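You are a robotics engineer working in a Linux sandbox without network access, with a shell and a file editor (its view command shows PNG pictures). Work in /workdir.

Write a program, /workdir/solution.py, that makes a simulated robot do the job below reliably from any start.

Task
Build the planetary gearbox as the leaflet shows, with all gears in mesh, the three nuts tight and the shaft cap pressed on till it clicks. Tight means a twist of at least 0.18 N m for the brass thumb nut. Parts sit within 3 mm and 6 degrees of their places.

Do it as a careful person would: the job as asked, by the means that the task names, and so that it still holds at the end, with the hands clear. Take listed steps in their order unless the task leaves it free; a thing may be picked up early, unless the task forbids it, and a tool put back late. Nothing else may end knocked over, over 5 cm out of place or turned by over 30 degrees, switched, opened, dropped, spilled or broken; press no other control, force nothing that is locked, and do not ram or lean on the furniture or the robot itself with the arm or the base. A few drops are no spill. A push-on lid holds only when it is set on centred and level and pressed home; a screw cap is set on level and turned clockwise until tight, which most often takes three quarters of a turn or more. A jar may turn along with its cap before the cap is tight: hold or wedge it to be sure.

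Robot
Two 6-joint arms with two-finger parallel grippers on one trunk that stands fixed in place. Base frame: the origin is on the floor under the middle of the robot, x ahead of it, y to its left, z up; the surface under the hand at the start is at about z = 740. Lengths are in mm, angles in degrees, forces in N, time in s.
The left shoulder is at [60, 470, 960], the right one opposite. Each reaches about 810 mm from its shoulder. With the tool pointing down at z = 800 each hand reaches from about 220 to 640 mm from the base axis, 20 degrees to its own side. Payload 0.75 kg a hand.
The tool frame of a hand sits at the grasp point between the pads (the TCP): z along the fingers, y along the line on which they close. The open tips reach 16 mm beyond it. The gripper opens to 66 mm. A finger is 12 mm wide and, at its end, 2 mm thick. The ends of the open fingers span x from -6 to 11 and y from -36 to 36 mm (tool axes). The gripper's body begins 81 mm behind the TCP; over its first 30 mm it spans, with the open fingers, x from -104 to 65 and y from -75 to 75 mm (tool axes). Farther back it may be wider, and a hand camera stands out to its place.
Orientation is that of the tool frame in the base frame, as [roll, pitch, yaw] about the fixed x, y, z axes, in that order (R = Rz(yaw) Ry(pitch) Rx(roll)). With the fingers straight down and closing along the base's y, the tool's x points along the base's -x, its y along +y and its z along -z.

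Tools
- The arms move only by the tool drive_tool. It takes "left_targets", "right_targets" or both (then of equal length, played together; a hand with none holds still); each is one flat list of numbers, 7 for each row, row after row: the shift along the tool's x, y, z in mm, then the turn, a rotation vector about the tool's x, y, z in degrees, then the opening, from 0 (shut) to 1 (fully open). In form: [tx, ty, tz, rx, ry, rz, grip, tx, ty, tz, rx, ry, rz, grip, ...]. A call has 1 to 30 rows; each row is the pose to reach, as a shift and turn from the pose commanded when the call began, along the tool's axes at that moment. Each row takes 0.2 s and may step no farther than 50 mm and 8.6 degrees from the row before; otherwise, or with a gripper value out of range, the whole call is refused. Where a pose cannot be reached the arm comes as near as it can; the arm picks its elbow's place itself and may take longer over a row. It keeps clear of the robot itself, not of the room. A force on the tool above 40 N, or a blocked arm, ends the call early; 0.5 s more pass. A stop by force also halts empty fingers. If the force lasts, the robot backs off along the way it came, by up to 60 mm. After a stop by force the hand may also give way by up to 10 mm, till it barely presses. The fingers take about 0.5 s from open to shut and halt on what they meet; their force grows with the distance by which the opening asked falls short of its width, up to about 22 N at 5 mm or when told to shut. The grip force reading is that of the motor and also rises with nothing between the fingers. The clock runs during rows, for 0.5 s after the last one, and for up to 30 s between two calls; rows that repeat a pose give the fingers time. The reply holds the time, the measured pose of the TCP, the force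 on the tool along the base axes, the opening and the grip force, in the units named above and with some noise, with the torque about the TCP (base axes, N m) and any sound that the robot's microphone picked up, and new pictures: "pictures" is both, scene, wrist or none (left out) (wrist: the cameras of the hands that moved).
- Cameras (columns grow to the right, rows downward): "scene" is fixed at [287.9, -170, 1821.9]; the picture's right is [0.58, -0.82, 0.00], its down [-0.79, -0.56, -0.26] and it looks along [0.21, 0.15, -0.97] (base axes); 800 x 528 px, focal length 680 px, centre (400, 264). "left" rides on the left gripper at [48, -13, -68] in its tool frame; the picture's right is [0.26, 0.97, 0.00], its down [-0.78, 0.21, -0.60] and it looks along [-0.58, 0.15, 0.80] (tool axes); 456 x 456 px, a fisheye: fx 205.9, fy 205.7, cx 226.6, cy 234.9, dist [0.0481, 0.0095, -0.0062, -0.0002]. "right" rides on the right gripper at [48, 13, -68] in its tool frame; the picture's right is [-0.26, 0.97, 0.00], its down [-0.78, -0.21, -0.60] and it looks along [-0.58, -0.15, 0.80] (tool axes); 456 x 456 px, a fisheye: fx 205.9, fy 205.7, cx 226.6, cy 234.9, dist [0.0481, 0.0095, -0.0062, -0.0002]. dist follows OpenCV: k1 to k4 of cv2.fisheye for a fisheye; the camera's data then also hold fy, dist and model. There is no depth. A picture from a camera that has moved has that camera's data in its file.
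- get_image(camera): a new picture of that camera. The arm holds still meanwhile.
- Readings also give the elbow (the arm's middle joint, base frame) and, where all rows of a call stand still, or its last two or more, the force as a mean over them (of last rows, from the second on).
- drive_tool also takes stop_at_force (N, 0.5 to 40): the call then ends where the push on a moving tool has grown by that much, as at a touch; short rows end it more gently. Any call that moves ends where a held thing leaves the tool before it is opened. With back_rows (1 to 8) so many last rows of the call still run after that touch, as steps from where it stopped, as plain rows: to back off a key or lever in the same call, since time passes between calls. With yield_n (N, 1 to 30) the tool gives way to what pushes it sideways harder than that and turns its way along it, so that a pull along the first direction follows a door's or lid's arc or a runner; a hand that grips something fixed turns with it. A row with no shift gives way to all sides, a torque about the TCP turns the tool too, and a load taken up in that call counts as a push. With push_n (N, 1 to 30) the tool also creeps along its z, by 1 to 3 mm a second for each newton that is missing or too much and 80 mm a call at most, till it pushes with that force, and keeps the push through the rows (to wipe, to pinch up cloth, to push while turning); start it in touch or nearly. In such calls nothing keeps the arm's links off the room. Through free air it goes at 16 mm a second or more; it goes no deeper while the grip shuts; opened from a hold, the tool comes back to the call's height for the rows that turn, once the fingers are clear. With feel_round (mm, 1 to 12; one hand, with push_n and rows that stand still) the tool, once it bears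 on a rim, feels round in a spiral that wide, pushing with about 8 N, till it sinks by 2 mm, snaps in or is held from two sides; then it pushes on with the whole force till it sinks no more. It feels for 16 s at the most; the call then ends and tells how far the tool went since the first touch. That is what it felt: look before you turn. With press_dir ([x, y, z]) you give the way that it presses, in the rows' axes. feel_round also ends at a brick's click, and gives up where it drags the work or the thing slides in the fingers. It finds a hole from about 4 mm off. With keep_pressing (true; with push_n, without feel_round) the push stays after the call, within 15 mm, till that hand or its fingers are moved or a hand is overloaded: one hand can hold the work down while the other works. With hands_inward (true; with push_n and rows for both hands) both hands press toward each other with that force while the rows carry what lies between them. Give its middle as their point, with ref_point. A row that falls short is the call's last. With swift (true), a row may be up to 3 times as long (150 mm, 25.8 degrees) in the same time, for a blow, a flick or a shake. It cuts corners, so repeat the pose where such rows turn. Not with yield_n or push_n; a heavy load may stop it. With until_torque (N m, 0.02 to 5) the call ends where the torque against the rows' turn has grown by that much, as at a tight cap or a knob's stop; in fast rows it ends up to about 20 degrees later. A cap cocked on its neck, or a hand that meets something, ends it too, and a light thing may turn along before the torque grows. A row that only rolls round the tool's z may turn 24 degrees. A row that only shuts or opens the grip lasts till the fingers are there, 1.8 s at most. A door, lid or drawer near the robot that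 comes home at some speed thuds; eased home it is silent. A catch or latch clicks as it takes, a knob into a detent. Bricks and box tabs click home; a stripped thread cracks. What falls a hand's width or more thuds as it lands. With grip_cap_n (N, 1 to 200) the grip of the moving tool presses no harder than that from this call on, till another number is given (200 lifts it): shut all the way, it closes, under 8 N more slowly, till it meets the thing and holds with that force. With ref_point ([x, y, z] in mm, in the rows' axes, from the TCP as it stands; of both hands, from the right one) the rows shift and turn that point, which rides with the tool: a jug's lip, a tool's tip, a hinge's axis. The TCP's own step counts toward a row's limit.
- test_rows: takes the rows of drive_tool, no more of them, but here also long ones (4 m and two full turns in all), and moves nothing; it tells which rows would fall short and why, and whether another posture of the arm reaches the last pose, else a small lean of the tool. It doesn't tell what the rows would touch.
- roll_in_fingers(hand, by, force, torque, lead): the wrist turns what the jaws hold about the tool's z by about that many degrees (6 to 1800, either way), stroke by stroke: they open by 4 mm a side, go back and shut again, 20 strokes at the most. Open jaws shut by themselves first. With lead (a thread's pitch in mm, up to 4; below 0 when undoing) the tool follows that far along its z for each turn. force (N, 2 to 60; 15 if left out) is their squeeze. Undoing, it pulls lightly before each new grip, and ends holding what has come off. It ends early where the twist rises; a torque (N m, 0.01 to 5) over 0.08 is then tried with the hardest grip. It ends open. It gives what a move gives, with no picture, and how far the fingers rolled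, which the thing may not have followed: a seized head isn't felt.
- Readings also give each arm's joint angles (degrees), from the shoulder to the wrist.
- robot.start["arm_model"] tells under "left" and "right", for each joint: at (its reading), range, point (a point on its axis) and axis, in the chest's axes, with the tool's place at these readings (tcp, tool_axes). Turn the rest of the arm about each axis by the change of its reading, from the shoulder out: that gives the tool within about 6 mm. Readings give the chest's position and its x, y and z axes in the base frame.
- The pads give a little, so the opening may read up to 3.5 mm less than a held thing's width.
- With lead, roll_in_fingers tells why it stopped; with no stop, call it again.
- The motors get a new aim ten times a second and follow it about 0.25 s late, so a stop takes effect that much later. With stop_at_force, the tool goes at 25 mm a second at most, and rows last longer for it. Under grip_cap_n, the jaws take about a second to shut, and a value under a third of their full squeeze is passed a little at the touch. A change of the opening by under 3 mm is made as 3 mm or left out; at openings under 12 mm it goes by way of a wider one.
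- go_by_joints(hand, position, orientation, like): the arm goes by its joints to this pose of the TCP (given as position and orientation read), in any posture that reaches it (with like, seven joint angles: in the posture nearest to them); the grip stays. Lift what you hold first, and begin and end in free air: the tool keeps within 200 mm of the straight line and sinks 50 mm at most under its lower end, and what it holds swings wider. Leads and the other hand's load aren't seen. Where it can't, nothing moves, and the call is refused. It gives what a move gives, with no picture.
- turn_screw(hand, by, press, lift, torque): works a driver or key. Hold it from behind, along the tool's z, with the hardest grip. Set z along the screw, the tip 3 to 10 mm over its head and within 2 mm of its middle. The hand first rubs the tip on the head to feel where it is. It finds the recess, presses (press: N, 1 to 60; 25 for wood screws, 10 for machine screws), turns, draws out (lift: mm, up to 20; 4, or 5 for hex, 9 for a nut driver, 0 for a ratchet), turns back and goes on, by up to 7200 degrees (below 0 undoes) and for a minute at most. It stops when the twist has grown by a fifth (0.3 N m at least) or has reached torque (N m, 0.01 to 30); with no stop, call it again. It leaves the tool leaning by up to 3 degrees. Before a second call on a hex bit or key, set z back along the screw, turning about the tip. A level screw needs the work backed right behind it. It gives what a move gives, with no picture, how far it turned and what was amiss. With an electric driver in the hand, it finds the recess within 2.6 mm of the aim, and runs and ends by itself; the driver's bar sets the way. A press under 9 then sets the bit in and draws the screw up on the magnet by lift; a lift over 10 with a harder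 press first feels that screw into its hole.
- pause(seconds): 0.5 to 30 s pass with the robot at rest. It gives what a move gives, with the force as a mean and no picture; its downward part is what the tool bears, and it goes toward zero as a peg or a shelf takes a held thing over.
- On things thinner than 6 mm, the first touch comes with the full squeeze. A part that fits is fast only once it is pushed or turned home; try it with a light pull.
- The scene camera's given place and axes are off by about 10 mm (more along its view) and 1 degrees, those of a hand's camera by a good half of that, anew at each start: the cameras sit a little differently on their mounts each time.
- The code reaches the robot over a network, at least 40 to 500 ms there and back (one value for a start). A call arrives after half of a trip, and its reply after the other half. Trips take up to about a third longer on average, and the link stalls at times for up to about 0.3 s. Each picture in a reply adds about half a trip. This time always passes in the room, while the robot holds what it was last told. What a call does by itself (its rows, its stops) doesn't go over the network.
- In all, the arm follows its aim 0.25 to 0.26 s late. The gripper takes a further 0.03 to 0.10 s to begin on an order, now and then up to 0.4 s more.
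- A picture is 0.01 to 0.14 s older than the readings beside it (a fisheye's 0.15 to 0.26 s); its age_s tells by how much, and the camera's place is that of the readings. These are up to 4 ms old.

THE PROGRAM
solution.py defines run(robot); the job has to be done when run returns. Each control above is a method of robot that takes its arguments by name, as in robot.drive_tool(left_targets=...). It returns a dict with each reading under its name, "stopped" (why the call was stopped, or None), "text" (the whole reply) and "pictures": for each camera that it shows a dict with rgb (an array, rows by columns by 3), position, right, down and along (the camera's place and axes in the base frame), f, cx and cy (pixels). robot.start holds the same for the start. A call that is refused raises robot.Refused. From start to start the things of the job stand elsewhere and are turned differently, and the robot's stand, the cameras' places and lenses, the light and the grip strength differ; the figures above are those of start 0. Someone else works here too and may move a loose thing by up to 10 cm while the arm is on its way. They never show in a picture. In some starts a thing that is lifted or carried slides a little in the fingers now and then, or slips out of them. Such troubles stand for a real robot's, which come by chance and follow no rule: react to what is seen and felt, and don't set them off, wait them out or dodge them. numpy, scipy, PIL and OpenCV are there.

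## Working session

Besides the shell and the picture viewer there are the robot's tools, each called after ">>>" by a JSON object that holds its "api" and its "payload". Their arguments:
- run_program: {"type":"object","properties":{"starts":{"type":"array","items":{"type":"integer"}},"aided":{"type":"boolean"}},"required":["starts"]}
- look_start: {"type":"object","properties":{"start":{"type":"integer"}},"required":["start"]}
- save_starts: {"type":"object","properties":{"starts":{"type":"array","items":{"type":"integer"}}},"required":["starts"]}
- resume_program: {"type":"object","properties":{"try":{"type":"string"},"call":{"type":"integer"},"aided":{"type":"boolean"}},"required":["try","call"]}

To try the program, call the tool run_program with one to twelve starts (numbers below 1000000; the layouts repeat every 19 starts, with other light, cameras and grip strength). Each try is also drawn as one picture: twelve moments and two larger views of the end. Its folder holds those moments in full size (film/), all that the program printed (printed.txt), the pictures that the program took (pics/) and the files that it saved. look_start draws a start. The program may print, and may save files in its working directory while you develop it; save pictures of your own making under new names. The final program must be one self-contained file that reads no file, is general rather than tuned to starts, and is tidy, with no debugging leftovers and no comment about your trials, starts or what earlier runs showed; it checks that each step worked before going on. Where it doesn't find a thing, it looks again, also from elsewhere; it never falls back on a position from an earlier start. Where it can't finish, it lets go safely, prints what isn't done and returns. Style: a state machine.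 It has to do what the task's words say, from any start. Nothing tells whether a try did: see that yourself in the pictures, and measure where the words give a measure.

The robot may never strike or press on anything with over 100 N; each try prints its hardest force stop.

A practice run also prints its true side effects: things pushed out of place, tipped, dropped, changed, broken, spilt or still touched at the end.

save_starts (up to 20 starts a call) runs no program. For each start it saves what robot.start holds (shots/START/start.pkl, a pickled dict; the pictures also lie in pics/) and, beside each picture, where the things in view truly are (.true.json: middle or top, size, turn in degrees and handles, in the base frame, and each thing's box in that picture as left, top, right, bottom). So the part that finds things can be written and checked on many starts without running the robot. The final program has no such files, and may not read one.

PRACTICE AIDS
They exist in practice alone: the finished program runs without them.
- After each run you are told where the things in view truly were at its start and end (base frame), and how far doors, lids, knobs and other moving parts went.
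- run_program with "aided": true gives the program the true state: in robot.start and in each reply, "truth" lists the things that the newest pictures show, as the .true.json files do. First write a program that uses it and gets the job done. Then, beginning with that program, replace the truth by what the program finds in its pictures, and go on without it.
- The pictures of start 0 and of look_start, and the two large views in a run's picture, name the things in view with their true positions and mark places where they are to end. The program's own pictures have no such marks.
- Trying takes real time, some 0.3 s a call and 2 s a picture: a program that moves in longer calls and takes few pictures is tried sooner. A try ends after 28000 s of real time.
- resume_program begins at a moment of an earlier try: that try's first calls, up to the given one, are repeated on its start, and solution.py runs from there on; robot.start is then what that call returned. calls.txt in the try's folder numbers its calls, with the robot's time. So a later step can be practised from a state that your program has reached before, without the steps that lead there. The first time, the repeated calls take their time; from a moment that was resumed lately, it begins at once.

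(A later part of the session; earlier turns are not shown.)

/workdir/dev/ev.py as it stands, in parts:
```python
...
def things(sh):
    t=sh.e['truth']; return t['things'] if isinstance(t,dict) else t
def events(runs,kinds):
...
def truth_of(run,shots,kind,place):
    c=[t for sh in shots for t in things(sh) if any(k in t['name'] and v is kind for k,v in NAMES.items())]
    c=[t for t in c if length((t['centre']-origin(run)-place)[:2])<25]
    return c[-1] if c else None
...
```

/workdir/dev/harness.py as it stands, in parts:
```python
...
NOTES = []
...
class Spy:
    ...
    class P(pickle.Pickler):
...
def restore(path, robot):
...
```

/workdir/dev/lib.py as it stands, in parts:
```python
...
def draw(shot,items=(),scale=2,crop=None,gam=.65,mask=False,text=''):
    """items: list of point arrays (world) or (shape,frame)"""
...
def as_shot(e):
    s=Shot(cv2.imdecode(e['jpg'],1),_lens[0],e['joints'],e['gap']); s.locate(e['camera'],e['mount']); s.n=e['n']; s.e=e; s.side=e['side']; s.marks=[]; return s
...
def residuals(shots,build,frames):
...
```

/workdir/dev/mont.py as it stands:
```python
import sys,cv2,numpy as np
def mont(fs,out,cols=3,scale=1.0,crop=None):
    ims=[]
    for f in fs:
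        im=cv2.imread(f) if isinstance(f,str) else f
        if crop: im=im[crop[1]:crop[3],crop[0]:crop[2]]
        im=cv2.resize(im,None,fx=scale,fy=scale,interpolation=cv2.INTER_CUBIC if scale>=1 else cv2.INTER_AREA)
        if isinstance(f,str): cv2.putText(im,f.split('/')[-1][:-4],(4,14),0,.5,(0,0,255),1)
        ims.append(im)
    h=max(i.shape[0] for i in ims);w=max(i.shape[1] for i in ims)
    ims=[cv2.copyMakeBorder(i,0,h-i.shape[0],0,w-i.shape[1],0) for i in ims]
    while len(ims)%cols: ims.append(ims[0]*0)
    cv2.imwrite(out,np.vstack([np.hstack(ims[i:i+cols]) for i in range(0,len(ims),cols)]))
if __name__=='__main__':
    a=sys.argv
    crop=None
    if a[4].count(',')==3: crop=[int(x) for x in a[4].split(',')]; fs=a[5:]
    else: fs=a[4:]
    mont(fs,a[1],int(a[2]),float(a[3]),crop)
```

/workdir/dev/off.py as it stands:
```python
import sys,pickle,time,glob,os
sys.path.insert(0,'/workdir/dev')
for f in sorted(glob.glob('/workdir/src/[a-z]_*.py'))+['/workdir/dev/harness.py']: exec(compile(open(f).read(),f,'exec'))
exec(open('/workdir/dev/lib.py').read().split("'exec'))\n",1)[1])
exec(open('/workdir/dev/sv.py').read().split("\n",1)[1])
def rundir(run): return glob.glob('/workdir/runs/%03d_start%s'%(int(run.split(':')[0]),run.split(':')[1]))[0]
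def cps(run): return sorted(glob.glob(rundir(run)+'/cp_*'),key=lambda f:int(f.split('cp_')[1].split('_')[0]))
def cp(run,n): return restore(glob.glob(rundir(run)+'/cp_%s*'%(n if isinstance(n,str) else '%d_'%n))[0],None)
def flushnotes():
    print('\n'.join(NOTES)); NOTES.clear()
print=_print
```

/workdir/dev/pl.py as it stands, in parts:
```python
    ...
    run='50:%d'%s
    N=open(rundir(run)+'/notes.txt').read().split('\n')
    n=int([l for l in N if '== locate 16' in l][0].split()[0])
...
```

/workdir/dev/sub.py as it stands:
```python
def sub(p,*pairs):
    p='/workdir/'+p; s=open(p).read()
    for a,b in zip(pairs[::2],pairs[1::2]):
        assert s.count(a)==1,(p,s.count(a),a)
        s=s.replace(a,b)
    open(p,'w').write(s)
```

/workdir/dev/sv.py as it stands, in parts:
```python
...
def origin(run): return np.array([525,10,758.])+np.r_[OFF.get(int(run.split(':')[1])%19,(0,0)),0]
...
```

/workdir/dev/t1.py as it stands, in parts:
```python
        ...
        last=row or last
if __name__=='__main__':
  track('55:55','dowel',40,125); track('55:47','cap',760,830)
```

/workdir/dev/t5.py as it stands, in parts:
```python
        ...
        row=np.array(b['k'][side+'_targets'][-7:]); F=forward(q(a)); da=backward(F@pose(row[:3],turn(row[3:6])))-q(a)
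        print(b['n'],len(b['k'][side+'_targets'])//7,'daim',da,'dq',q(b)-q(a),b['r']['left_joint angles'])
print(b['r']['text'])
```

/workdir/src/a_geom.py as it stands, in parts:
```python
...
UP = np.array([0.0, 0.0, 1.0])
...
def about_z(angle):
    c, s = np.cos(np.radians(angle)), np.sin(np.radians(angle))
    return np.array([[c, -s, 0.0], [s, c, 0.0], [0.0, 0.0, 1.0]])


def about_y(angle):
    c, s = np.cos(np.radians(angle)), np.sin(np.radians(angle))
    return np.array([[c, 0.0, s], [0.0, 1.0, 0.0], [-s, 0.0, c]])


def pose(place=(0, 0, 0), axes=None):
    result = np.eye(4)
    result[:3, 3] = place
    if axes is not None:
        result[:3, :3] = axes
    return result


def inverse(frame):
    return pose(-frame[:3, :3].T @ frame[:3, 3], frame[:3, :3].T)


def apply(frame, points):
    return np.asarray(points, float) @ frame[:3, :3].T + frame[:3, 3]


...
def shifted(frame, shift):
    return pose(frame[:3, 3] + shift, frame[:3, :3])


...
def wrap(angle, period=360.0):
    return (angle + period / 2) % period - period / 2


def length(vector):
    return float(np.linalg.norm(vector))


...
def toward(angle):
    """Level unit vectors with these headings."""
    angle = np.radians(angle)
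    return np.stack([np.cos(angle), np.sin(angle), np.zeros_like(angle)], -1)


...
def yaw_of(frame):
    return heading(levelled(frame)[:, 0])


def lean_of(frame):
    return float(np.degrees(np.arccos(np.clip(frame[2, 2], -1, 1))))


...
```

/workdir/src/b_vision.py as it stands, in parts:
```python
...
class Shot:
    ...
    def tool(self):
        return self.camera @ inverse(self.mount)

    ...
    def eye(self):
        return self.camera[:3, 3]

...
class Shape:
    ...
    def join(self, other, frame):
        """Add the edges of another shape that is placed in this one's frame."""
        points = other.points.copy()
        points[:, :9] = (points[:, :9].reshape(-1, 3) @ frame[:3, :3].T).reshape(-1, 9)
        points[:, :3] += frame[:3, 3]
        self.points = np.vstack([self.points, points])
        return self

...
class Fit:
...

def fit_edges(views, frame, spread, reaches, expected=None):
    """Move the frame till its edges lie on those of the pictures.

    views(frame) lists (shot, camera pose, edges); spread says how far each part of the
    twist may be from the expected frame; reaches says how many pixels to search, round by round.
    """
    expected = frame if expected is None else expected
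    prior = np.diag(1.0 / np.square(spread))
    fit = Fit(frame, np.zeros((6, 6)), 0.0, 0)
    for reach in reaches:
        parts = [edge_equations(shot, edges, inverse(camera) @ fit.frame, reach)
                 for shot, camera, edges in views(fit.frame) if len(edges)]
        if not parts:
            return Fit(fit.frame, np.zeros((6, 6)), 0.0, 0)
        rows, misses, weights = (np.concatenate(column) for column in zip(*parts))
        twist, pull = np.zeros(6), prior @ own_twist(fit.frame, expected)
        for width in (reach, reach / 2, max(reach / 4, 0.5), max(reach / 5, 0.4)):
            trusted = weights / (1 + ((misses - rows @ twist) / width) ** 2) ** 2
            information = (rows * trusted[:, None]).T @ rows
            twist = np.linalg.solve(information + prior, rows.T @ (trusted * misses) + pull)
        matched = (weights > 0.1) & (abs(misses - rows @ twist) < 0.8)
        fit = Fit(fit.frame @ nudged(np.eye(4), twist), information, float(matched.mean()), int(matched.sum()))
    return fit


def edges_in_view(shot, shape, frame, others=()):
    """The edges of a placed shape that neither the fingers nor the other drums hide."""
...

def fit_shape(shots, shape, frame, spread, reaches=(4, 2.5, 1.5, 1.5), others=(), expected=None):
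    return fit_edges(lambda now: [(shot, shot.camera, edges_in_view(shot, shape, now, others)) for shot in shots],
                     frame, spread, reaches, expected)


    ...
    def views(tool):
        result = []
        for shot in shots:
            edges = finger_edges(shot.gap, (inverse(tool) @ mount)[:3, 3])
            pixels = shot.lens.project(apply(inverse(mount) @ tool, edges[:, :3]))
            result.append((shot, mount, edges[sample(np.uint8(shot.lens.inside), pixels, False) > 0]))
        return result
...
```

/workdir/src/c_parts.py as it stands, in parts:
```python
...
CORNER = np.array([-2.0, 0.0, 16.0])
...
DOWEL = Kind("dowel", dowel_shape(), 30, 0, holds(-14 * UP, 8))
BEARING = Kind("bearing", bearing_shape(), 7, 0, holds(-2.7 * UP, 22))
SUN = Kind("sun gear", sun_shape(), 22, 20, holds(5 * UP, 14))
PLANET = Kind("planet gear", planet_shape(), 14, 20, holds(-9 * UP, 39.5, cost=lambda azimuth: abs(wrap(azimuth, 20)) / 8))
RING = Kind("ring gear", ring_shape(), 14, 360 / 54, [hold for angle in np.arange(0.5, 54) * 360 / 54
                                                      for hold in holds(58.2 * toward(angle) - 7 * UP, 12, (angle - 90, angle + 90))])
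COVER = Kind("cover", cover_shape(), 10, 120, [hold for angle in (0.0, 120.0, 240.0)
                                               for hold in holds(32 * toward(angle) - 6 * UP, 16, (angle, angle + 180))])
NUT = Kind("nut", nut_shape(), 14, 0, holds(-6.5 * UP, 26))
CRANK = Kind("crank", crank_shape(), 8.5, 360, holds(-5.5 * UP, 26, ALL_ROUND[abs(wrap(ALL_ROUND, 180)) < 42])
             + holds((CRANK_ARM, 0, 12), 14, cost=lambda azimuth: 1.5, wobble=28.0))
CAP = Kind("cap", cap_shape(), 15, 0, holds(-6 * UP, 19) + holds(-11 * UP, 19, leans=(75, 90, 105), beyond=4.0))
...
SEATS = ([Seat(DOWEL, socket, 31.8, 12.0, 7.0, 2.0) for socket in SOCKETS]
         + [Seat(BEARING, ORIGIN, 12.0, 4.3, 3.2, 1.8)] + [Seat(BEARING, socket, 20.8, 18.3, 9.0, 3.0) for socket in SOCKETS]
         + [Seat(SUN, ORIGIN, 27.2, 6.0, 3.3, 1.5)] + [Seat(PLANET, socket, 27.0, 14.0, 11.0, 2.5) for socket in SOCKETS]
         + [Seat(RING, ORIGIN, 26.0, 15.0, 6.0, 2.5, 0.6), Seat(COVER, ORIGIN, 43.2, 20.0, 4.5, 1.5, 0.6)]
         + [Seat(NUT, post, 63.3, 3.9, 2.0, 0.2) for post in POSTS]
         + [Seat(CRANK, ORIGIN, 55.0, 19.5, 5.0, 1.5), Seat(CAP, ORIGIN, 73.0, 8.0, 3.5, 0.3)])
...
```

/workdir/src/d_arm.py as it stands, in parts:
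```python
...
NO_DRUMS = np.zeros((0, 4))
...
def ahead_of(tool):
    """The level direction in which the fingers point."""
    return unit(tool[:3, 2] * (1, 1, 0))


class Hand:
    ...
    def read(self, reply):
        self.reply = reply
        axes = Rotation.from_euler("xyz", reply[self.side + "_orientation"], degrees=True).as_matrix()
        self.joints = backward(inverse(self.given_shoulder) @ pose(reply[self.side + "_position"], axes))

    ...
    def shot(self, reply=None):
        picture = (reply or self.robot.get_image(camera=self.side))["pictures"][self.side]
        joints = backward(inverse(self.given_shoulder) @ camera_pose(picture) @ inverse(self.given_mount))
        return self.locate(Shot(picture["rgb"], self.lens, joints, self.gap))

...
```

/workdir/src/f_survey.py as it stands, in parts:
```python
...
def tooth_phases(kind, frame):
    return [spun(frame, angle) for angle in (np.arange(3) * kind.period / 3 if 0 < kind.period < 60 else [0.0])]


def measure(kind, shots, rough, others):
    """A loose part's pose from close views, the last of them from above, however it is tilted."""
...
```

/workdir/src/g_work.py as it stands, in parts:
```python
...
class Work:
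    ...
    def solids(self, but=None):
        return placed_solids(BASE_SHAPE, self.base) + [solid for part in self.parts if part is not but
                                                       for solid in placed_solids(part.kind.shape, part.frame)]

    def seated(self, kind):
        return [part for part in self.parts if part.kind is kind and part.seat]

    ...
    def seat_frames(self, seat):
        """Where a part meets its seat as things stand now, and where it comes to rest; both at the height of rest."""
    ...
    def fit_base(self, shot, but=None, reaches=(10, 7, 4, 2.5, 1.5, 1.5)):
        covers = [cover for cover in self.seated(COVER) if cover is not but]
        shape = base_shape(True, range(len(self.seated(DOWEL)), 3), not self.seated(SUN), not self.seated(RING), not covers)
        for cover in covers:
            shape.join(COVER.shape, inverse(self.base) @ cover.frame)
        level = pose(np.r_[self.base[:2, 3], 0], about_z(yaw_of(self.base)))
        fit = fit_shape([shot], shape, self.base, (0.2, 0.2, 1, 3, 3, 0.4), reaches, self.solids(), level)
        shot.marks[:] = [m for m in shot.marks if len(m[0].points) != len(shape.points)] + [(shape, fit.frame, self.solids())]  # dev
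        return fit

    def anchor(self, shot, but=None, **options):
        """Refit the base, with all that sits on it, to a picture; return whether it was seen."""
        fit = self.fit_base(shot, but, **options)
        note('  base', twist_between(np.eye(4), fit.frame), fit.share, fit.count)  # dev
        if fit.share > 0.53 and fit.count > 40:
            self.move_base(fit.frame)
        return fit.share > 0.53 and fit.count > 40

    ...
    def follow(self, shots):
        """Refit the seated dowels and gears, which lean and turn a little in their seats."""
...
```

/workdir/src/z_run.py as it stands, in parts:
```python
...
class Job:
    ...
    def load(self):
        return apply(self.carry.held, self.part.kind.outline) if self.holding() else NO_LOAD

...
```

View /workdir/v/a.png

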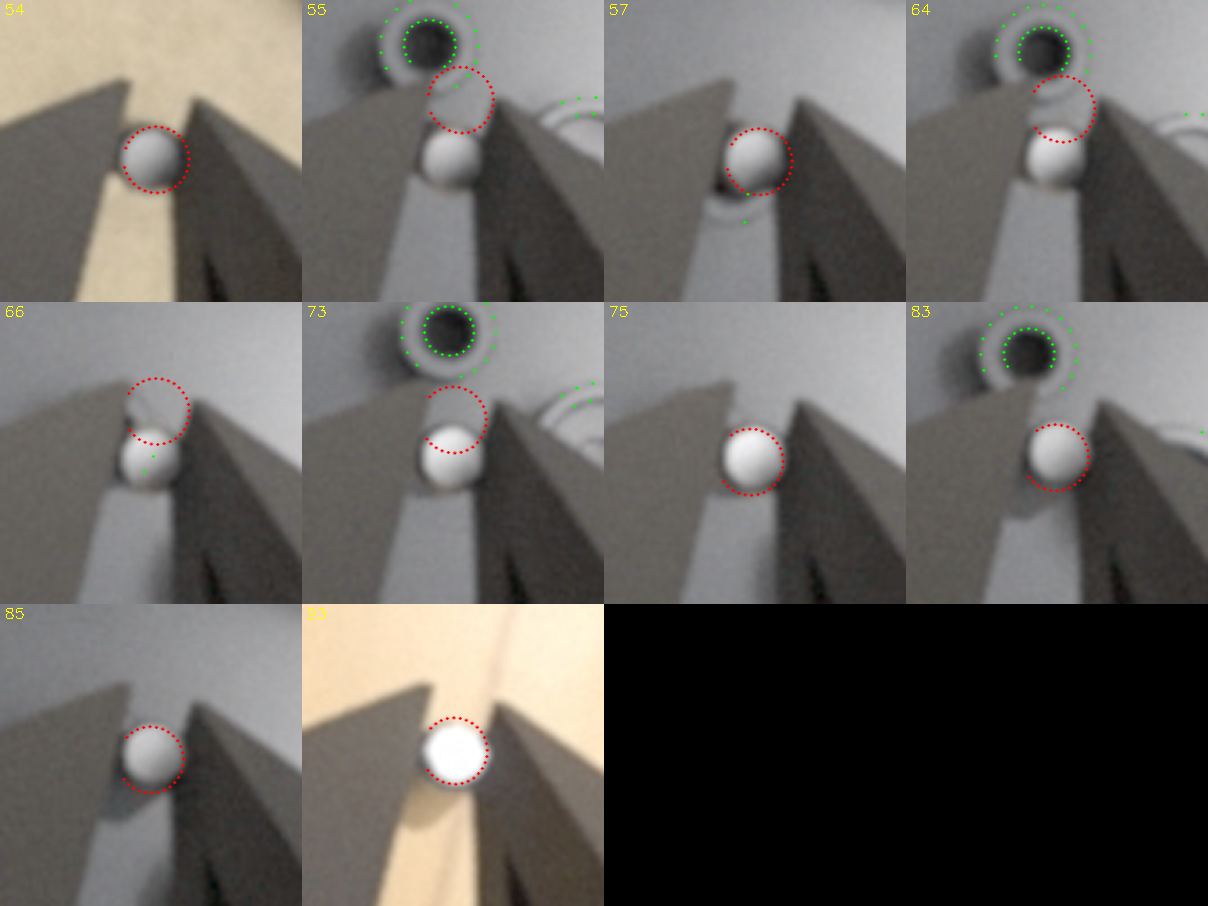

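```bash
cd /workdir/dev; cat > t2.py <<'E'
from off import *
import re
rows=[]
for d in sorted(glob.glob('/workdir/runs/05[05]_start*')):
    run=d.split('/')[-1].replace('_start',':')
    try: L={e['n']:e for e in load(run) if e['kind']=='call'}
    except Exception: continue
    step=None
    for l in open(d+'/notes.txt'):
        m=re.match(r'\s*(\d+) == insert (\d+) (\w+)',l)
        if m: n,step,side=int(m[1]),int(m[2]),m[3]
        m=re.match(r'\s*(\d+)\s+lowered to (\S+) owed (\S+):',l)
        if m and float(m[2])<=SEATS[step].entered and SEATS[step].kind is not NUT and int(m[1])+2 in L:
            k=int(m[1]); P=[np.array(L[i]['r'][side+'_position']) for i in (k,k+1,k+2)]; Q=[np.array(L[i]['r'][side+'_joint angles'])[[0,1,3,4,5,6]] for i in (k,k+1,k+2)]
            rows.append((run,k,step,Q[0][2],float(m[3]),P[1][2]-P[0][2],length((P[1]-P[0])[:2]),P[2][2]-P[1][2],Q[1]-Q[0]))
A=np.array([r[3:8] for r in rows])
for lo,hi in ((0,45),(45,55),(55,65),(65,75),(75,200)):
    B=A[(A[:,0]>=lo)&(A[:,0]<hi)]; print(hi,len(B),'dz',np.quantile(B[:,2],[0,.1,.5,.9,1]),'dxy',np.quantile(B[:,3],[.5,.9,1]),'dz open',np.quantile(B[:,4],[0,.5,1]))
for r in sorted(rows,key=lambda r:-r[5])[:12]: print(*r[:5],np.round(r[5:8],1),r[8])
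E
python3 t2.py
```

```text
45 43 dz [-3.3  -0.66  0.2   2.16  3.5 ] dxy [0.61 1.15 1.66] dz open [-6.3  0.   6.8]
55 90 dz [-2.6  -0.53  0.2   1.04  8.2 ] dxy [0.32 0.95 2.72] dz open [-2.4  0.1  8.8]
65 52 dz [-1.8  -0.67  0.    0.89  2.4 ] dxy [0.42 1.02 1.77] dz open [-1.    0.15  1.1 ]
75 56 dz [-1.2  -0.55  0.    0.4   2.5 ] dxy [0.36 1.07 1.61] dz open [-1.1   0.05  0.8 ]
200 84 dz [-0.9  -0.3   0.    0.47  1.4 ] dxy [0.32 0.9  1.44] dz open [-0.6  0.2  7.3]
055:47 783 17 46.9 1.6 [ 8.2  2.7 -0.3] [ 0.   0.  -1.5  0.   1.2  0. ]
050:4 231 4 46.8 5.5 [3.6 1.5 0.9] [ 0.   0.  -0.7 -0.2  0.5  0. ]
055:46 222 4 44.3 0.3 [3.5 0.9 0.5] [ 0.   0.  -0.7 -0.2  0.7  0.1]
050:4 547 11 50.0 1.9 [2.6 1.  1.8] [ 0.   0.  -0.6  0.1  0.7  0. ]
050:2 600 12 39.6 1.0 [2.6 1.2 2.8] [-0.1  0.1 -0.7  0.2  0.5 -0.1]
050:2 394 8 40.2 0.9 [ 2.5  0.6 -0.6] [ 0.1  0.  -0.6  0.1  0.6 -0.3]
055:41 497 10 32.5 0.5 [2.5 0.9 0.1] [ 0.   0.1 -0.6  0.   0.4  0. ]
055:51 245 5 65.9 6.0 [2.5 0.4 0.8] [ 0.   0.  -0.5 -0.3  0.7  0.2]
050:4 269 5 64.9 0.0 [2.4 1.8 0.6] [ 0.   0.1 -0.6 -0.1  0.5  0. ]
050:5 614 10 49.1 3.7 [ 2.3  0.5 -0.2] [ 0.   0.  -0.5  0.   0.5  0. ]
055:46 973 16 59.9 3.4 [2.3 1.7 0.9] [ 0.   0.  -0.4  0.   0.1  0.1]
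050:4 66 0 45.1 1.9 [2.2 0.5 0.8] [ 0.   0.2 -0.8 -0.3  1.   0.1]
```

```bash
cd /workdir/dev; cat > t2.py <<'E'
from off import *
import re
for d in sorted(glob.glob('/workdir/runs/05[05]_start*')):
    run=d.split('/')[-1].replace('_start',':')
    lines=open(d+'/notes.txt').read().split('\n')
    for i,l in enumerate(lines):
        m=re.match(r'\s*(\d+) == insert (\d+) (\w+)',l)
        if m: n,step,side=int(m[1]),int(m[2]),m[3]
        m=re.match(r'\s*(\d+)\s+lowered to (\S+) owed (\S+):',l)
        if m and step!=16 and float(m[2])>SEATS[step].free+2 and run!='055:49' and run!='055:55':
            nxt=[x for x in lines[i+1:i+12] if 'result' in x or '== hover' in x or '!!' in x][:1]
            print(run,m[1],step,m[2],m[3],'|',' '.join(re.findall(r'(-?[\d.]+)\(',l)[-7:]),'|',nxt and nxt[0][5:70])
print()
for s in (38,39,41,43,46,47,50,51,54):
    run='55:%d'%s
    for f in cps(run):
        if 'choose' in f:
            job=restore(f,None)
            if job.step==16:
                n=Spy.calls
                sun=[x for e in load(run) if e['kind']=='shot' and e['n']<=n and e.get('truth') for x in (e['truth']['things'] if isinstance(e['truth'],dict) else e['truth']) if 'sun' in x['name']][-1]
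                print(run,round(wrap(yaw_of(job.work.seated(SUN)[0].frame)-sun['yaw'],60),1),'base',round(yaw_of(job.work.base),1))
E
python3 t2.py
```

```text
050:1 250 5 7.0 7.6 | 8.4 7.4 7.6 7.6 8.4 7.2 7.0 |   result [ 0.37 -0.12 -0.28] lean 0.14 yaw -48.6 0.63 266
050:1 288 6 9.2 6.2 | 10.0 10.1 12.3 10.4 10.2 9.3 9.2 | == hover 6 left t 510.0
050:1 552 11 5.9 6.3 | 9.9 6.4 7.5 7.2 9.5 7.2 5.9 |   result [-1.53  1.3  -0.1 ] lean 0.19 yaw -26.77 0.9 802
050:11 381 9 10.0 6.8 | 10.9 11.5 10.9 11.1 10.9 10.8 10.0 | == hover 9 left t 684.5
050:15 418 9 9.1 9.5 | 11.1 9.5 9.3 9.0 9.6 9.3 9.1 | == hover 9 left t 720.7
050:2 573 12 4.7 9.6 | 7.1 4.0 6.1 6.8 8.1 6.0 4.7 | == hover 12 right t 1117.6
050:3 441 10 8.7 6.9 | 9.5 9.6 9.3 9.5 9.2 8.8 8.7 | == hover 10 left t 834.4
050:3 584 12 5.1 9.1 | 6.1 3.2 6.4 6.6 5.2 6.0 5.1 | == hover 12 right t 1122.2
050:4 373 8 8.8 8.9 | 9.4 9.2 9.5 9.2 8.4 8.8 8.8 | == hover 8 left t 677.4
050:4 614 12 4.2 8.3 | 5.8 4.9 5.2 5.4 5.2 5.2 4.2 |   result [ 0.45  0.58 -0.72] lean 0.81 yaw 59.49 0.76 489
050:5 265 5 8.8 7.9 | 11.4 9.5 9.6 9.5 10.0 9.6 8.8 |   result [ 0.41 -0.09  0.15] lean 0.11 yaw -44.15 0.66 272
050:5 452 10 8.9 7.3 | 10.6 9.8 10.1 10.1 9.7 8.9 8.9 | == hover 10 left t 837.8
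050:5 477 10 9.0 7.9 | 10.3 9.7 9.6 9.7 9.4 9.2 9.0 | == hover 10 left t 873.8
050:5 498 10 9.6 8.8 | 10.0 9.8 9.7 9.4 9.5 9.8 9.6 | == hover 10 left t 907.7
050:5 521 10 10.2 8.4 | 11.1 10.2 10.6 10.8 10.2 10.0 10.2 | !! it does not go in
050:5 585 10 9.8 6.7 | 11.4 10.5 9.8 9.7 10.0 9.6 9.8 | == hover 10 left t 1023.7
050:7 427 9 5.4 6.3 | 6.6 5.2 5.4 5.7 5.7 5.7 5.4 |   result [ 0.54  0.15 -0.45] lean 0.96 yaw 11.39 0.95 345
055:39 315 6 6.7 6.7 | 7.0 9.3 7.9 7.2 8.2 7.8 6.7 |   result [ 0.21 -0.25  0.06] lean 0.18 yaw -60.21 0.76 311
055:39 512 10 11.7 6.4 | 13.1 12.4 12.4 12.6 12.3 12.1 11.7 | == hover 10 right t 1041.8
055:39 530 10 11.2 5.6 | 13.4 12.0 13.0 11.6 12.1 12.3 11.2 | == hover 10 right t 1070.9
055:39 552 10 10.3 6.5 | 11.7 10.5 10.9 10.6 10.7 10.7 10.3 |   result [ 0.83 -3.42  6.7 ] lean 2.47 yaw -17.9 0.53 208
055:39 682 12 12.1 5.4 | 18.3 12.7 16.7 17.6 16.0 12.5 12.1 | == hover 12 right t 1350.9
055:41 235 4 6.0 7.9 | 6.2 5.1 4.8 5.9 6.6 5.6 6.0 |   result [-0.1  -0.32  0.35] lean 0.17 yaw -71.63 0.77 309
055:41 275 5 10.2 5.8 | 12.2 11.1 12.0 10.3 11.2 11.2 10.2 | == hover 5 left t 574.1
055:43 430 9 5.9 7.2 | 8.6 6.8 6.2 6.2 6.1 5.9 5.9 |   result [ 0.53 -0.16  0.04] lean 1.21 yaw 67.72 0.91 344
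055:46 273 5 7.4 8.8 | 8.7 8.2 8.1 8.6 8.3 7.3 7.4 |   result [ 0.24  0.41 -0.1 ] lean 0.16 yaw -21.86 0.8 307
055:46 390 8 10.0 8.2 | 10.2 9.9 9.5 9.8 10.2 9.9 10.0 |   result [-3.08 -1.06  7.53] lean 8.37 yaw -12.58 0.77 315
055:46 432 8 4.8 5.9 | 6.5 5.7 5.7 5.0 5.0 4.9 4.8 |   result [-0.16  0.33 -0.78] lean 0.34 yaw -12.99 0.93 353
055:50 586 11 5.2 7.8 | 6.4 4.2 4.7 4.8 6.6 5.9 5.2 |   result [ 1.7   0.77 -0.49] lean 0.39 yaw -52.58 0.96 893
055:50 761 15 2.4 6.5 | 4.1 3.0 3.3 2.2 3.4 2.6 2.4 | == hover 15 right t 1362.8
055:51 450 10 9.0 7.4 | 9.9 9.4 9.4 9.6 9.3 9.4 9.0 |   result [ 0.98 -3.24  7.74] lean 10.51 yaw -33.05 0.84 335
055:54 383 8 4.6 7.4 | 6.1 5.0 6.1 5.1 5.6 5.4 4.6 |   result [ 0.03 -0.62 -0.23] lean 0.36 yaw -110.95 0.92 365
055:54 426 9 10.0 8.0 | 11.8 10.8 10.5 11.2 10.9 10.8 10.0 |   result [2.36 1.32 7.51] lean 5.05 yaw 26.54 0.83 316

55:38 0.8 base -1.2
55:39 -8.6 base 1.7
55:41 0.9 base 0.7
55:43 11.8 base -0.2
55:46 -0.5 base 3.1
55:47 -2.9 base 1.2
55:50 0.3 base 1.0
55:51 -15.3 base 3.2
55:54 0.2 base -0.5
```

```bash
cd /workdir/dev; cat ev.py; cat lib.py | sed -n 1,80p; cat sv.py | head -50
```

```text
from off import *
def things(sh):
    t=sh.e['truth']; return t['things'] if isinstance(t,dict) else t
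def events(runs,kinds):
    for run in runs:
        L=[e for e in load(run) if e['kind']=='shot']
        N=open(rundir(run)+'/notes.txt').read().split('\n')
        C={int(c.split('cp_')[1].split('_')[0]):c for c in cps(run) if 'locate' in c}
        for l in N:
            if ' measured ' in l:
                n=int(l.split()[0]); c=max(k for k in C if k<n)
                step=int([x for x in N if x.startswith('%4d == locate'%c)][-1].split()[3])
                if SEATS[step].kind in kinds:
                    yield run,n,restore(C[c],None),[as_shot(e) for e in L if c<e['n']<=n][-3:],[as_shot(e) for e in L if n<e['n']<=n+22]
def truth_of(run,shots,kind,place):
    c=[t for sh in shots for t in things(sh) if any(k in t['name'] and v is kind for k,v in NAMES.items())]
    c=[t for t in c if length((t['centre']-origin(run)-place)[:2])<25]
    return c[-1] if c else None
R50=['50:%d'%s for s in (0,1,2,3,4,5,7,8,11,14,15,16)]
import sys,pickle,time,glob,os
sys.path.insert(0,'/workdir/dev')
for f in sorted(glob.glob('/workdir/src/[a-y]_*.py')): exec(compile(open(f).read(),f,'exec'))
from mont import mont
np.set_printoptions(precision=2,suppress=True,linewidth=200)
def rpy(o): return Rotation.from_euler('xyz',o,degrees=True).as_matrix()
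def campose(p): return pose(p['position'],Rotation.from_matrix(np.array([p[k] for k in ('right','down','along')]).T).as_matrix())
SHO={'left':np.array([60,470,960.]),'right':np.array([60,-470,960.])}
def old_shots(run,side):
    L=pickle.load(open(run+'/log.pkl','rb'))
    E=[e for e in L if e['kind']=='pic' and e['side']==side and e['cam']==side]
    C=[inverse(pose(e['r'][side+'_position'],rpy(e['r'][side+'_orientation'])))@campose(e['pic']) for e in E]
    M=pose(np.mean([c[:3,3] for c in C],0),Rotation.from_matrix([c[:3,:3] for c in C]).mean().as_matrix())
    lens=Lens(E[0]['pic']); S=[]
    for e in E:
        s=Shot(e['pic']['rgb'],lens,backward(shifted(campose(e['pic'])@inverse(M),-SHO[side])),e['r'][side+'_finger_gap']); s.read=campose(e['pic'])@inverse(M); s.e=e; S.append(s)
    return S,M
def draw(shot,items=(),scale=2,crop=None,gam=.65,mask=False,text=''):
    """items: list of point arrays (world) or (shape,frame)"""
    im=(255*(np.clip(shot.rgb[...,::-1],0,255)/255)**gam).astype(np.uint8)
    if mask: im[(shot.free>0)&(shot.free<1.5)]=(255,0,255)
    x0,y0,x1,y1=(0,0,456,456)
    if crop is not None:
        c=shot.pixels(np.array(crop[0],float)).round().astype(int); h=crop[1]; c=np.clip(c,h,456-h); x0,y0,x1,y1=c[0]-h,c[1]-h,c[0]+h,c[1]+h
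    im=cv2.resize(im[y0:y1,x0:x1],None,fx=scale,fy=scale,interpolation=cv2.INTER_CUBIC)
    cols=[(0,0,255),(0,255,0),(255,0,255),(0,255,255),(255,255,0)]
    for k,it in enumerate(items):
        P=apply(it[1],edges_in_view(shot,*it)[:,:3]) if isinstance(it,tuple) else np.atleast_2d(it)
        for u in shot.pixels(P):
            p=((u-(x0,y0)+.5)*scale-.5); cv2.circle(im,(int(p[0]*8),int(p[1]*8)),7,cols[k%5],-1,cv2.LINE_AA,3)
    cv2.putText(im,str(text),(4,14),0,.5,(0,255,255),1)
    return im
_lens=[]
def load(run):
    if not os.path.isdir(run): run=glob.glob(f'/workdir/runs/{run}')[0] if '_start' in run else glob.glob('/workdir/runs/%03d_start%s'%(int(run.split(':')[0]),run.split(':')[1]))[0]
    L=pickle.load(open(run+'/log.pkl','rb'))
    if not _lens: _lens.append(Lens(pickle.load(open('/workdir/shots/0/start.pkl','rb'))['pictures']['left']))
    return L
def as_shot(e):
    s=Shot(cv2.imdecode(e['jpg'],1),_lens[0],e['joints'],e['gap']); s.locate(e['camera'],e['mount']); s.n=e['n']; s.e=e; s.side=e['side']; s.marks=[]; return s
def shots_of(run,lo=0,hi=1e9): return [as_shot(e) for e in load(run) if e['kind']=='shot' and lo<=e['n']<=hi]

def ortho(shot,frame,reach,step,gam=.8,shape=None):
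    G=level_grid(np.zeros(3),reach,step); px=shot.pixels(apply(frame,G)).astype(np.float32)
    im=(255*(np.clip(cv2.remap(shot.rgb,px,None,cv2.INTER_CUBIC),0,255)[...,::-1]/255)**gam).astype(np.uint8).copy()
    if shape is not None:
        P=edges_in_view(shot,shape,frame)[:,:3]; e=apply(inverse(frame),shot.eye); P=e+(P-e)*(e[2]/(e[2]-P[:,2:]))
        for p in (P[:,:2]+reach)/step: cv2.circle(im,(int(p[0]*8),int(p[1]*8)),8,(0,0,0) if im[int(np.clip(p[1],0,len(im)-1)),int(np.clip(p[0],0,len(im)-1)),2]>200 else (0,0,255),-1,cv2.LINE_AA,3)
    return im[::-1].copy()
def groups(build):
    ids=[]; old=Shape.add
    def add(self,places,*a,**k):
        ids.extend([sys._getframe(1).f_code.co_name[0]+str(round(float(np.linalg.norm(places-places.mean(0),axis=1).mean()),1))+'@%d'%np.hypot(*places.mean(0)[:2])]*len(places)); return old(self,places,*a,**k)
    Shape.add=add; sh=build(); Shape.add=old; return sh,ids
def residuals(shots,build,frames):
    sh,ids=groups(build); out={}
    for s,F in zip(shots,frames):
        eye=apply(inverse(F),s.eye); P=sh.points.copy(); P[:,2]-=(((eye-P[:,:3])*P[:,6:9]).sum(1)>0)*P[:,9]
        ok=s.sees(apply(F,P[:,:3]),3.5)&~hidden_by(sh.solids,eye,P[:,:3]); rows,m,w=edge_equations(s,P[ok],inverse(s.camera)@F,3)
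        mm=m/np.maximum((rows[:,3:]*P[ok,6:9]).sum(1),.1)
        for i,a,b in zip(np.array(ids)[ok],mm,w):
            if b>.2: out.setdefault(str(i),[]).append(a)
    return {k:'%.2f/%.2f'%(np.median(v),np.median(abs(v-np.median(v)))) for k,v in out.items()}
from lib import *
RUNS=['46:%d'%k for k in (19,17,1,5,6,27,30,35,15)]
def survey_shots(run):
    return [as_shot(e) for e in load(run) if e['kind']=='shot' and e.get('tag')=='survey']
def all_truth(run):
    T={}
    for e in load(run):
        t=e.get('truth') if e['kind']!='call' else e['r'].get('truth')
        if t:
            for th in (t['things'] if isinstance(t,dict) else t): T[(th['name'],)+tuple(np.round(th['centre']))]=th
    return list(T.values())
OFF={1:(50,0),4:(50,0),5:(0,100),7:(0,100),11:(0,100),14:(0,100),16:(0,100),6:(50,-50)}
def origin(run): return np.array([525,10,758.])+np.r_[OFF.get(int(run.split(':')[1])%19,(0,0)),0]
NAMES={'dowel':DOWEL,'planet':PLANET,'bearing':BEARING,'sun':SUN,'ring gear':RING,'cover':COVER,'crank':CRANK,'nut':NUT,'cap':CAP}
def true_parts(run):
    O=origin(run); out=[]
    for t in all_truth(run):
        k=[v for n,v in NAMES.items() if n in t['name']]
        if not k: continue
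        k=k[0]; top=np.array(t['centre'],float)-O
        top[2]+={DOWEL:15,PLANET:7,BEARING:3.5,SUN:-9,RING:7,COVER:5,CRANK:-8.5,NUT:7,CAP:7.5}[k]
        if k is COVER: top[0]+=19
        if k is CRANK: top-=16.5*toward(t['yaw'])
        out.append((k,top,t['tilt']))
    return out
```

```bash
cd /workdir && python3 - <<'E'
exec(open('dev/sub.py').read())
sub('src/b_vision.py',
'''def fit_edges(views, frame, spread, reaches, expected=None):
    """Move the frame till its edges lie on those of the pictures.

    views(frame) lists (shot, camera pose, edges); spread says how far each part of the
    twist may be from the expected frame; reaches says how many pixels to search, round by round.
    """
    expected = frame if expected is None else expected
    prior = np.diag(1.0 / np.square(spread))
''','''def fit_edges(views, frame, spread, reaches, expected=None, pivot=np.eye(4)):
    """Move the frame till its edges lie on those of the pictures.

    views(frame) lists (shot, camera pose, edges); spread says how far each part of the twist may be from the
    expected frame, at a pivot that rides with it; reaches says how many pixels to search, round by round.
    """
    expected = frame if expected is None else expected
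    axes, levers = pivot[:3, :3].T, np.radians(np.cross(np.eye(3), pivot[:3, 3])).T
    scaled = np.block([[axes, 0 * axes], [axes @ levers, axes]]) / np.array(spread)[:, None]
    prior = scaled.T @ scaled
''',
'''def fit_shape(shots, shape, frame, spread, reaches=(4, 2.5, 1.5, 1.5), others=(), expected=None):
    return fit_edges(lambda now: [(shot, shot.camera, edges_in_view(shot, shape, now, others)) for shot in shots],
                     frame, spread, reaches, expected)''',
'''def fit_shape(shots, shape, frame, spread, reaches=(4, 2.5, 1.5, 1.5), others=(), **options):
    return fit_edges(lambda now: [(shot, shot.camera, edges_in_view(shot, shape, now, others)) for shot in shots],
                     frame, spread, reaches, **options)''')
sub('src/g_work.py','reaches, self.solids(), level)','reaches, self.solids(), expected=level)')
E
cd dev; cat > ih.py <<'E'
from ev import *
import re
# collect in-hand events into a cache
R=['55:%d'%s for s in (38,39,41,43,46,47,49,50,51,54,55)]+['50:%d'%s for s in (0,1,2,3,4,5,7,11,14,15,16)]
out=[]
for run in R:
    L=[e for e in load(run) if e['kind']=='shot']; N=open(rundir(run)+'/notes.txt').read().split('\n')
    ins={int(l.split()[0]) for l in N if '== insert' in l}
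    for f in cps(run):
        if not f.endswith('_hover.pkl'): continue
        job=restore(f,None); n=Spy.calls
        S=[e for e in L if n<e['n']<=n+5][:2]
        if len(S)<2 or S[1]['n'] not in ins: continue
        shots=[as_shot(e) for e in S]; work=job.work
        if not hasattr(work,'edges'): work.edges=NO_DRUMS
        work.anchor(shots[0]); work.follow([shots[0]]); work.anchor(shots[1],reaches=(6,4,2.5,1.5,1.5))
        kind=job.part.kind; th=things(shots[1]); O=origin(run)
        est=shots[1].tool@job.carry.held
        c=[t for t in th if any(k in t['name'] and v is kind for k,v in NAMES.items()) and t['centre'][2]>783+(kind is NUT)*33 -(job.step==3)*12 and length((np.array(t['centre'])-O-est[:3,3])[:2])<28]
        c=sorted(c,key=lambda t:-t['centre'][2])
        ref=[t for sh in shots for t in things(sh) if ('base' in t['name'] or 'bearing' in t['name'] and t['centre'][2]<769) and length((np.array(t['centre'])-O)[:2])<12]
        if not c or not ref: continue
        low=[l for l in N if 'lowered' in l and int(l.split()[0])>n][0]
        for e in S: e['marks']=[]
        out.append(dict(run=run,n=n,step=job.step,S=S,held=job.carry.held,taken=job.carry.taken,hold=(job.carry.hold.point,job.carry.hold.azimuth,job.carry.hold.lean,job.carry.hold.width),
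            base=work.base,mouth=work.seat_frames(job.seat)[0],true=c[0],ref=ref[-1],things=th,low=low))
    NOTES.clear(); print(run,len(out),flush=True)
pickle.dump(out,open('ih.pkl','wb'))
E
time python3 ih.py
```

```text
55:38 14
55:39 30
55:41 46
55:43 58
55:46 76
55:47 88
55:49 105
55:50 118
55:51 134
55:54 143
55:55 143
50:0 149
50:1 156
50:2 169
50:3 182
50:4 195
50:5 208
50:7 220
50:11 229
50:14 242
50:15 256
50:16 260
real	1m2.231s
user	1m1.037s
sys	0m1.103s
```

```bash
cd /workdir/dev; sed -i "s/        if not c or not ref: continue/        if not ref and job.step<4: ref=[dict(centre=O)]\n        if not c or not ref: continue/; s/t\['centre'\]\[2\]>783+(kind is NUT)\*33 -(job.step==3)\*12/t['centre'][2]>783+(kind is NUT)*33 -(job.step==3)*12/" ih.py; python3 ih.py | tail -1; cat > ih2.py <<'E'
from ev import *
E=pickle.load(open('ih.pkl','rb'))
MID={DOWEL:(0,0,-15),PLANET:(0,0,-7),BEARING:(0,0,-3.5),SUN:(0,0,8.5),RING:(0,0,-7),NUT:(0,0,-7),CAP:(0,0,-7.5),CRANK:(17,0,9)}
def old(shot,kind,held,taken,hold):
    frame,tool=shot.tool@held,shot.tool
    tilt = min(4.0, (kind.radius / 14) ** 2)
    spread = (0.01, 0.01, 4, 2, 2, 0.1) if kind is DOWEL else (tilt, tilt, 4, 2, 2, 1)
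    expected = pose(frame[:3, 3], (tool @ taken)[:3, :3]) if not kind.period else None
    fit = fit_shape([shot], kind.shape, frame, spread, expected=expected)
    if fit.share < 0.7:
        corner = tool @ pose(CORNER)
        starts = [start for pivot in ((0, -9, 9) if kind.radius > 15 else (0,)) for slide in (0, -4, 4)
                  for start in tooth_phases(kind, corner @ pose(axes=about_y(pivot)) @ inverse(corner) @ shifted(frame, slide * ahead_of(tool)))]
        other = max((fit_shape([shot], kind.shape, start, spread, (6, 4, 2.5, 1.5, 1.5)) for start in starts), key=lambda fit: fit.count)
        fit = other if other.count > 1.15 * fit.count else fit
    return (inverse(tool)@fit.frame if fit.share>.4 else held),fit.share
def make(sy=0.3,sz=3.0,sx=3.0):
  def new(shot,kind,held,taken,hold):
    tool=shot.tool; frame=tool@held
    tilt = min(4.0, (kind.radius / 14) ** 2)
    pivot=pose(hold[0],about_z(hold[1]))
    spread=(min(tilt,1.5),tilt*1.3,4,sx,sy,sz)
    def f(start,reaches=(4,2.5,1.5,1.5)): return fit_shape([shot],kind.shape,start,spread,reaches,expected=tool@taken,pivot=pivot)
    fit=f(frame)
    if fit.share<.7:
        starts=[s for a in ((0,-9,9) if kind.radius>15 else (0,)) for sl in ((0,0,0),(-4,0,0),(4,0,0),(0,0,-5),(0,0,-10)) for s in tooth_phases(kind,frame@pivot@pose(sl,about_y(a))@inverse(pivot))]
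        other=max((f(s,(6,4,2.5,1.5,1.5)) for s in starts),key=lambda fit:fit.count)
        fit = other if other.count > 1.15 * fit.count else fit
    return (inverse(tool)@fit.frame if fit.share>.4 else held),fit.share
  return new
def errors(fn,kinds=None):
    rows={}
    for e in E:
        kind=SEATS[e['step']].kind
        if kind is COVER or kinds and kind not in kinds or kind is CRANK and e['hold'][3]<20: continue
        held=e['held']
        for s in e.setdefault('shots',[as_shot(x) for x in e['S']]): held,share=fn(s,kind,held,e['taken'],e['hold'])
        est=apply(s.tool@held,MID[kind])-e['base'][:3,3]
        true=np.array(e['true']['centre'],float)-np.r_[e['ref']['centre'][:2],758.0]
        d=est-true; a=ahead_of(s.tool)
        rows.setdefault(kind.name,[]).append((d@a,d@np.cross(UP,a)*(1 if s.side=='left' else -1),d[2],share,lean_of(s.tool@held)-e['true']['tilt'],e['run'],e['n'],e['low']))
        del e['shots']
    return rows
def report(rows):
    for k,R in rows.items():
        A=np.array([r[:5] for r in R]); m=np.median(A,0)
        print('%-12s n%3d'%(k,len(R)),'med',m,'q90|dev|',np.quantile(abs(A-m)[:,:3],.9,0),'max',abs(A-m)[:,:3].max(0))
if __name__=='__main__':
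    for name,fn in (('old',old),('new',make())):
        print(name); rows=errors(fn); report(rows); pickle.dump(rows,open('ih_%s.pkl'%name,'wb'))
E
time python3 ih2.py
```

```text
50:16 350
oldTraceback (most recent call last):
  File "/workdir/dev/ih2.py", line 50, in <module>
    print(name); rows=errors(fn); report(rows); pickle.dump(rows,open('ih_%s.pkl'%name,'wb'))
                      ~~~~~~^^^^
  File "/workdir/dev/ih2.py", line 37, in errors
    for s in e.setdefault('shots',[as_shot(x) for x in e['S']]): held,share=fn(s,kind,held,e['taken'],e['hold'])
                                   ~~~~~~~^^^
  File "<string>", line 37, in as_shot
IndexError: list index out of range

real	0m0.524s
user	0m0.673s
sys	0m0.056s
```

```bash
cd /workdir/dev; sed -i "s/^E=pickle.load(open('ih.pkl','rb'))/E=pickle.load(open('ih.pkl','rb')); load('55:44')/" ih2.py; time python3 ih2.py
```

```text
old
dowel        n 69 med [ 0.05  0.21 -0.6   0.88 -0.52] q90|dev| [1.12 0.89 1.68] max [ 5.6   2.18 10.14]
bearing      n 86 med [-0.05 -0.2  -2.22  0.76 -0.41] q90|dev| [0.92 0.82 0.83] max [1.58 1.77 1.27]
sun gear     n 21 med [-0.22 -0.12 -0.61  0.86  0.23] q90|dev| [0.93 1.03 0.92] max [1.61 1.13 1.77]
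planet gear  n 79 med [-0.15 -0.09 -1.34  0.93 -0.52] q90|dev| [0.76 0.93 0.82] max [1.38 1.54 1.65]
ring gear    n 17 med [-0.52 -0.12 -1.24  0.94 -0.5 ] q90|dev| [1.06 0.85 0.86] max [1.14 0.99 1.22]
nut          n 34 med [ 0.18 -0.19 -0.89  0.72 -0.55] q90|dev| [0.75 0.75 1.56] max [1.28 1.41 3.95]
crank        n 19 med [ 2.38 -0.14  2.45  0.6  -3.51] q90|dev| [4.57 1.32 2.74] max [4.91 3.48 4.11]
new
dowel        n 69 med [ 0.06  0.15 -0.8   0.91 -0.52] q90|dev| [0.98 0.64 1.17] max [ 2.83  1.54 10.35]
bearing      n 86 med [-0.04 -0.13 -2.13  0.75 -0.43] q90|dev| [0.92 0.84 0.9 ] max [1.61 1.82 1.32]
sun gear     n 21 med [-0.19 -0.14 -0.58  0.87  0.25] q90|dev| [0.87 0.82 1.  ] max [1.86 1.05 1.2 ]
planet gear  n 79 med [-0.18 -0.04 -1.18  0.93 -0.34] q90|dev| [0.77 0.91 0.95] max [1.58 1.51 1.6 ]
ring gear    n 17 med [-0.52 -0.07 -1.13  0.95 -0.52] q90|dev| [0.97 0.81 0.7 ] max [1.08 0.91 1.15]
nut          n 34 med [ 0.2  -0.2  -1.08  0.72 -0.57] q90|dev| [0.73 0.79 1.47] max [1.06 1.29 3.8 ]
crank        n 19 med [ 2.03 -0.2   1.39  0.58 -0.99] q90|dev| [3.44 0.85 1.68] max [4.34 1.11 1.79]
real	0m37.283s
user	0m36.629s
sys	0m0.831s
```

```bash
cd /workdir/dev; cat > t3.py <<'E'
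from ev import *
import itertools
R=['55:%d'%s for s in (38,39,41,43,46,47,50,51,54)]
ims=[]
for run,n,job,shots,after in itertools.islice(events(R,[CRANK]),0,14):
    t=truth_of(run,shots,CRANK,job.part.place)
    if not t or t['tilt']>1: continue
    fit=measure(CRANK,shots,job.part.frame,job.work.solids(job.part))
    top=np.array(t['centre'],float)-origin(run)-16.5*toward(t['yaw'])-9*UP
    print(run,n,fit.frame[:3,3]-top,round(wrap(yaw_of(fit.frame)-t['yaw']),1),round(fit.share,2),residuals(shots,crank_shape,[fit.frame]*3))
    if len(ims)<6: ims+=[draw(s,[(CRANK.shape,fit.frame)],3.2,(apply(fit.frame,(16,0,6)),62),text=n) for s in shots]
mont(ims,'/workdir/v/a.png',3,1)
rows=pickle.load(open('ih_new.pkl','rb'))
for k in ('dowel','nut'):
  for r in rows[k]:
    if abs(r[2]+1)>2.2 or abs(r[0])>1.6: print(k,np.round(r[:5],1),r[5],r[6],r[7][:150])
E
python3 t3.py
```

```text
55:38 629 [-0.64 -1.75 -0.29] 0.9 0.74 {'r12.5@2': '0.04/0.30', 'l1.6@6': '0.03/0.29', 'l4.4@24': '-0.27/0.36', 'r6.9@40': '0.02/0.35'}
55:38 649 [-2.6  -1.92  2.06] -0.1 0.69 {'r12.5@2': '0.23/0.24', 'l1.6@6': '0.02/0.19', 'l4.4@24': '-0.26/0.15', 'r6.9@40': '0.23/0.28'}
55:38 688 [-1.74 -2.23  0.86] 0.7 0.76 {'r12.5@2': '0.15/0.20', 'l1.6@6': '-0.04/0.14', 'l4.4@24': '-0.26/0.11', 'r6.9@40': '0.22/0.29'}
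55:38 749 [-1.32 -2.55  2.5 ] 0.4 0.73 {'r12.5@2': '0.18/0.18', 'l1.6@6': '0.03/0.15', 'l4.4@24': '-0.26/0.16', 'r6.9@40': '0.16/0.31'}
55:39 840 [-0.36  0.83  1.84] -1.0 0.76 {'r12.5@2': '-0.04/0.27', 'l1.6@6': '-0.07/0.15', 'l4.4@24': '-0.27/0.52', 'r6.9@40': '0.15/0.24'}
55:39 866 [-0.87  1.89  2.75] -0.2 0.68 {'r12.5@2': '0.06/0.30', 'l1.6@6': '-0.07/0.22', 'l4.4@24': '-0.13/0.29', 'r6.9@40': '-0.20/0.41'}
55:41 714 [-1.29  1.22  1.65] -0.3 0.8 {'r12.5@2': '0.15/0.18', 'l1.6@6': '0.01/0.14', 'l4.4@24': '-0.24/0.09', 'r6.9@40': '0.21/0.34'}
55:41 735 [-1.01  2.59  1.98] -0.3 0.84 {'r12.5@2': '-0.04/0.21', 'l1.6@6': '-0.04/0.12', 'l4.4@24': '-0.19/0.15', 'r6.9@40': '0.23/0.32'}
55:41 809 [0.8  1.27 2.93] -16.4 0.45 {'r12.5@2': '-0.00/0.29', 'l1.6@6': '0.02/0.28', 'r6.9@40': '0.14/0.28', 'l4.4@24': '1.78/0.82'}
55:43 710 [-0.13  1.42  1.99] -0.5 0.85 {'r12.5@2': '0.01/0.18', 'l1.6@6': '-0.18/0.20', 'l4.4@24': '-0.06/0.28', 'r6.9@40': '0.11/0.23'}
55:43 736 [-0.54  1.35  1.91] 0.3 0.7 {'r12.5@2': '0.08/0.29', 'l1.6@6': '-0.10/0.17', 'l4.4@24': '-0.14/0.16', 'r6.9@40': '0.12/0.44'}
55:46 827 [-0.99 -2.43  0.35] 1.0 0.74 {'r12.5@2': '0.03/0.32', 'l1.6@6': '0.02/0.28', 'l4.4@24': '-0.00/0.19', 'r6.9@40': '-0.09/0.33'}
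55:46 845 [ 1.03 -0.57  2.61] 0.2 0.77 {'r12.5@2': '0.10/0.17', 'l1.6@6': '-0.01/0.13', 'l4.4@24': '-0.05/0.15', 'r6.9@40': '0.47/0.57'}
55:46 897 [0.78 0.75 2.22] 1.0 0.74 {'r12.5@2': '0.11/0.18', 'l1.6@6': '0.00/0.15', 'l4.4@24': '0.03/0.16', 'r6.9@40': '0.43/0.42'}
dowel [-0.3  0.3  9.6  0.2 -3.3] 55:55 54   61   lowered to 21.6 owed 15.5: 21.8(-2.1 1.6) 21.6(-2.4 2.4)
dowel [-0.2  0.3  9.5  0.2 -0.4] 55:55 63   70   lowered to 21.4 owed 15.0: 21.6(-1.5 2.5) 21.4(-2.2 2.6)
dowel [ 0.8  0.2  1.6  0.8 -3.6] 55:55 72   80   lowered to 18.9 owed 14.1: 20.3(-1.7 2.9) 19.3(-2.8 2.7) 18.9(-2.9 2.2)
dowel [  2.9  -0.2   2.1   0.6 -11.8] 55:55 82   90   lowered to 19.9 owed 15.0: 20.1(-1.6 1.7) 20.0(-2.4 1.8) 19.9(-2.8 2.0)
dowel [ 1.7 -0.4 -1.   1.  -1.3] 50:3 97  125   lowered to 3.4 owed 4.7: 15.9(-0.9 1.6) 13.9(-0.2 0.9) 13.8(-0.8 -0.7) 11.8(1.4 -0.8) 12.5(-0.7 0.5) 12.3(-0.7 -0.3) 10.8(0.8 -0.5) 11.7(-1.2 0
nut [   0.9   -0.7   -4.9    0.8 -175.7] 55:46 723  736   lowered to 0.1 owed 2.6: 7.2(-0.5 -1.3) 2.9(0.7 2.2) 2.8(-0.1 -0.3) 2.8(0.0 -1.4) J 1.2(1.1 -0.2) 1.2(1.1 -0.5) J 1.2(0.3 -0.5) J 0.1(0.4 0.1)
```

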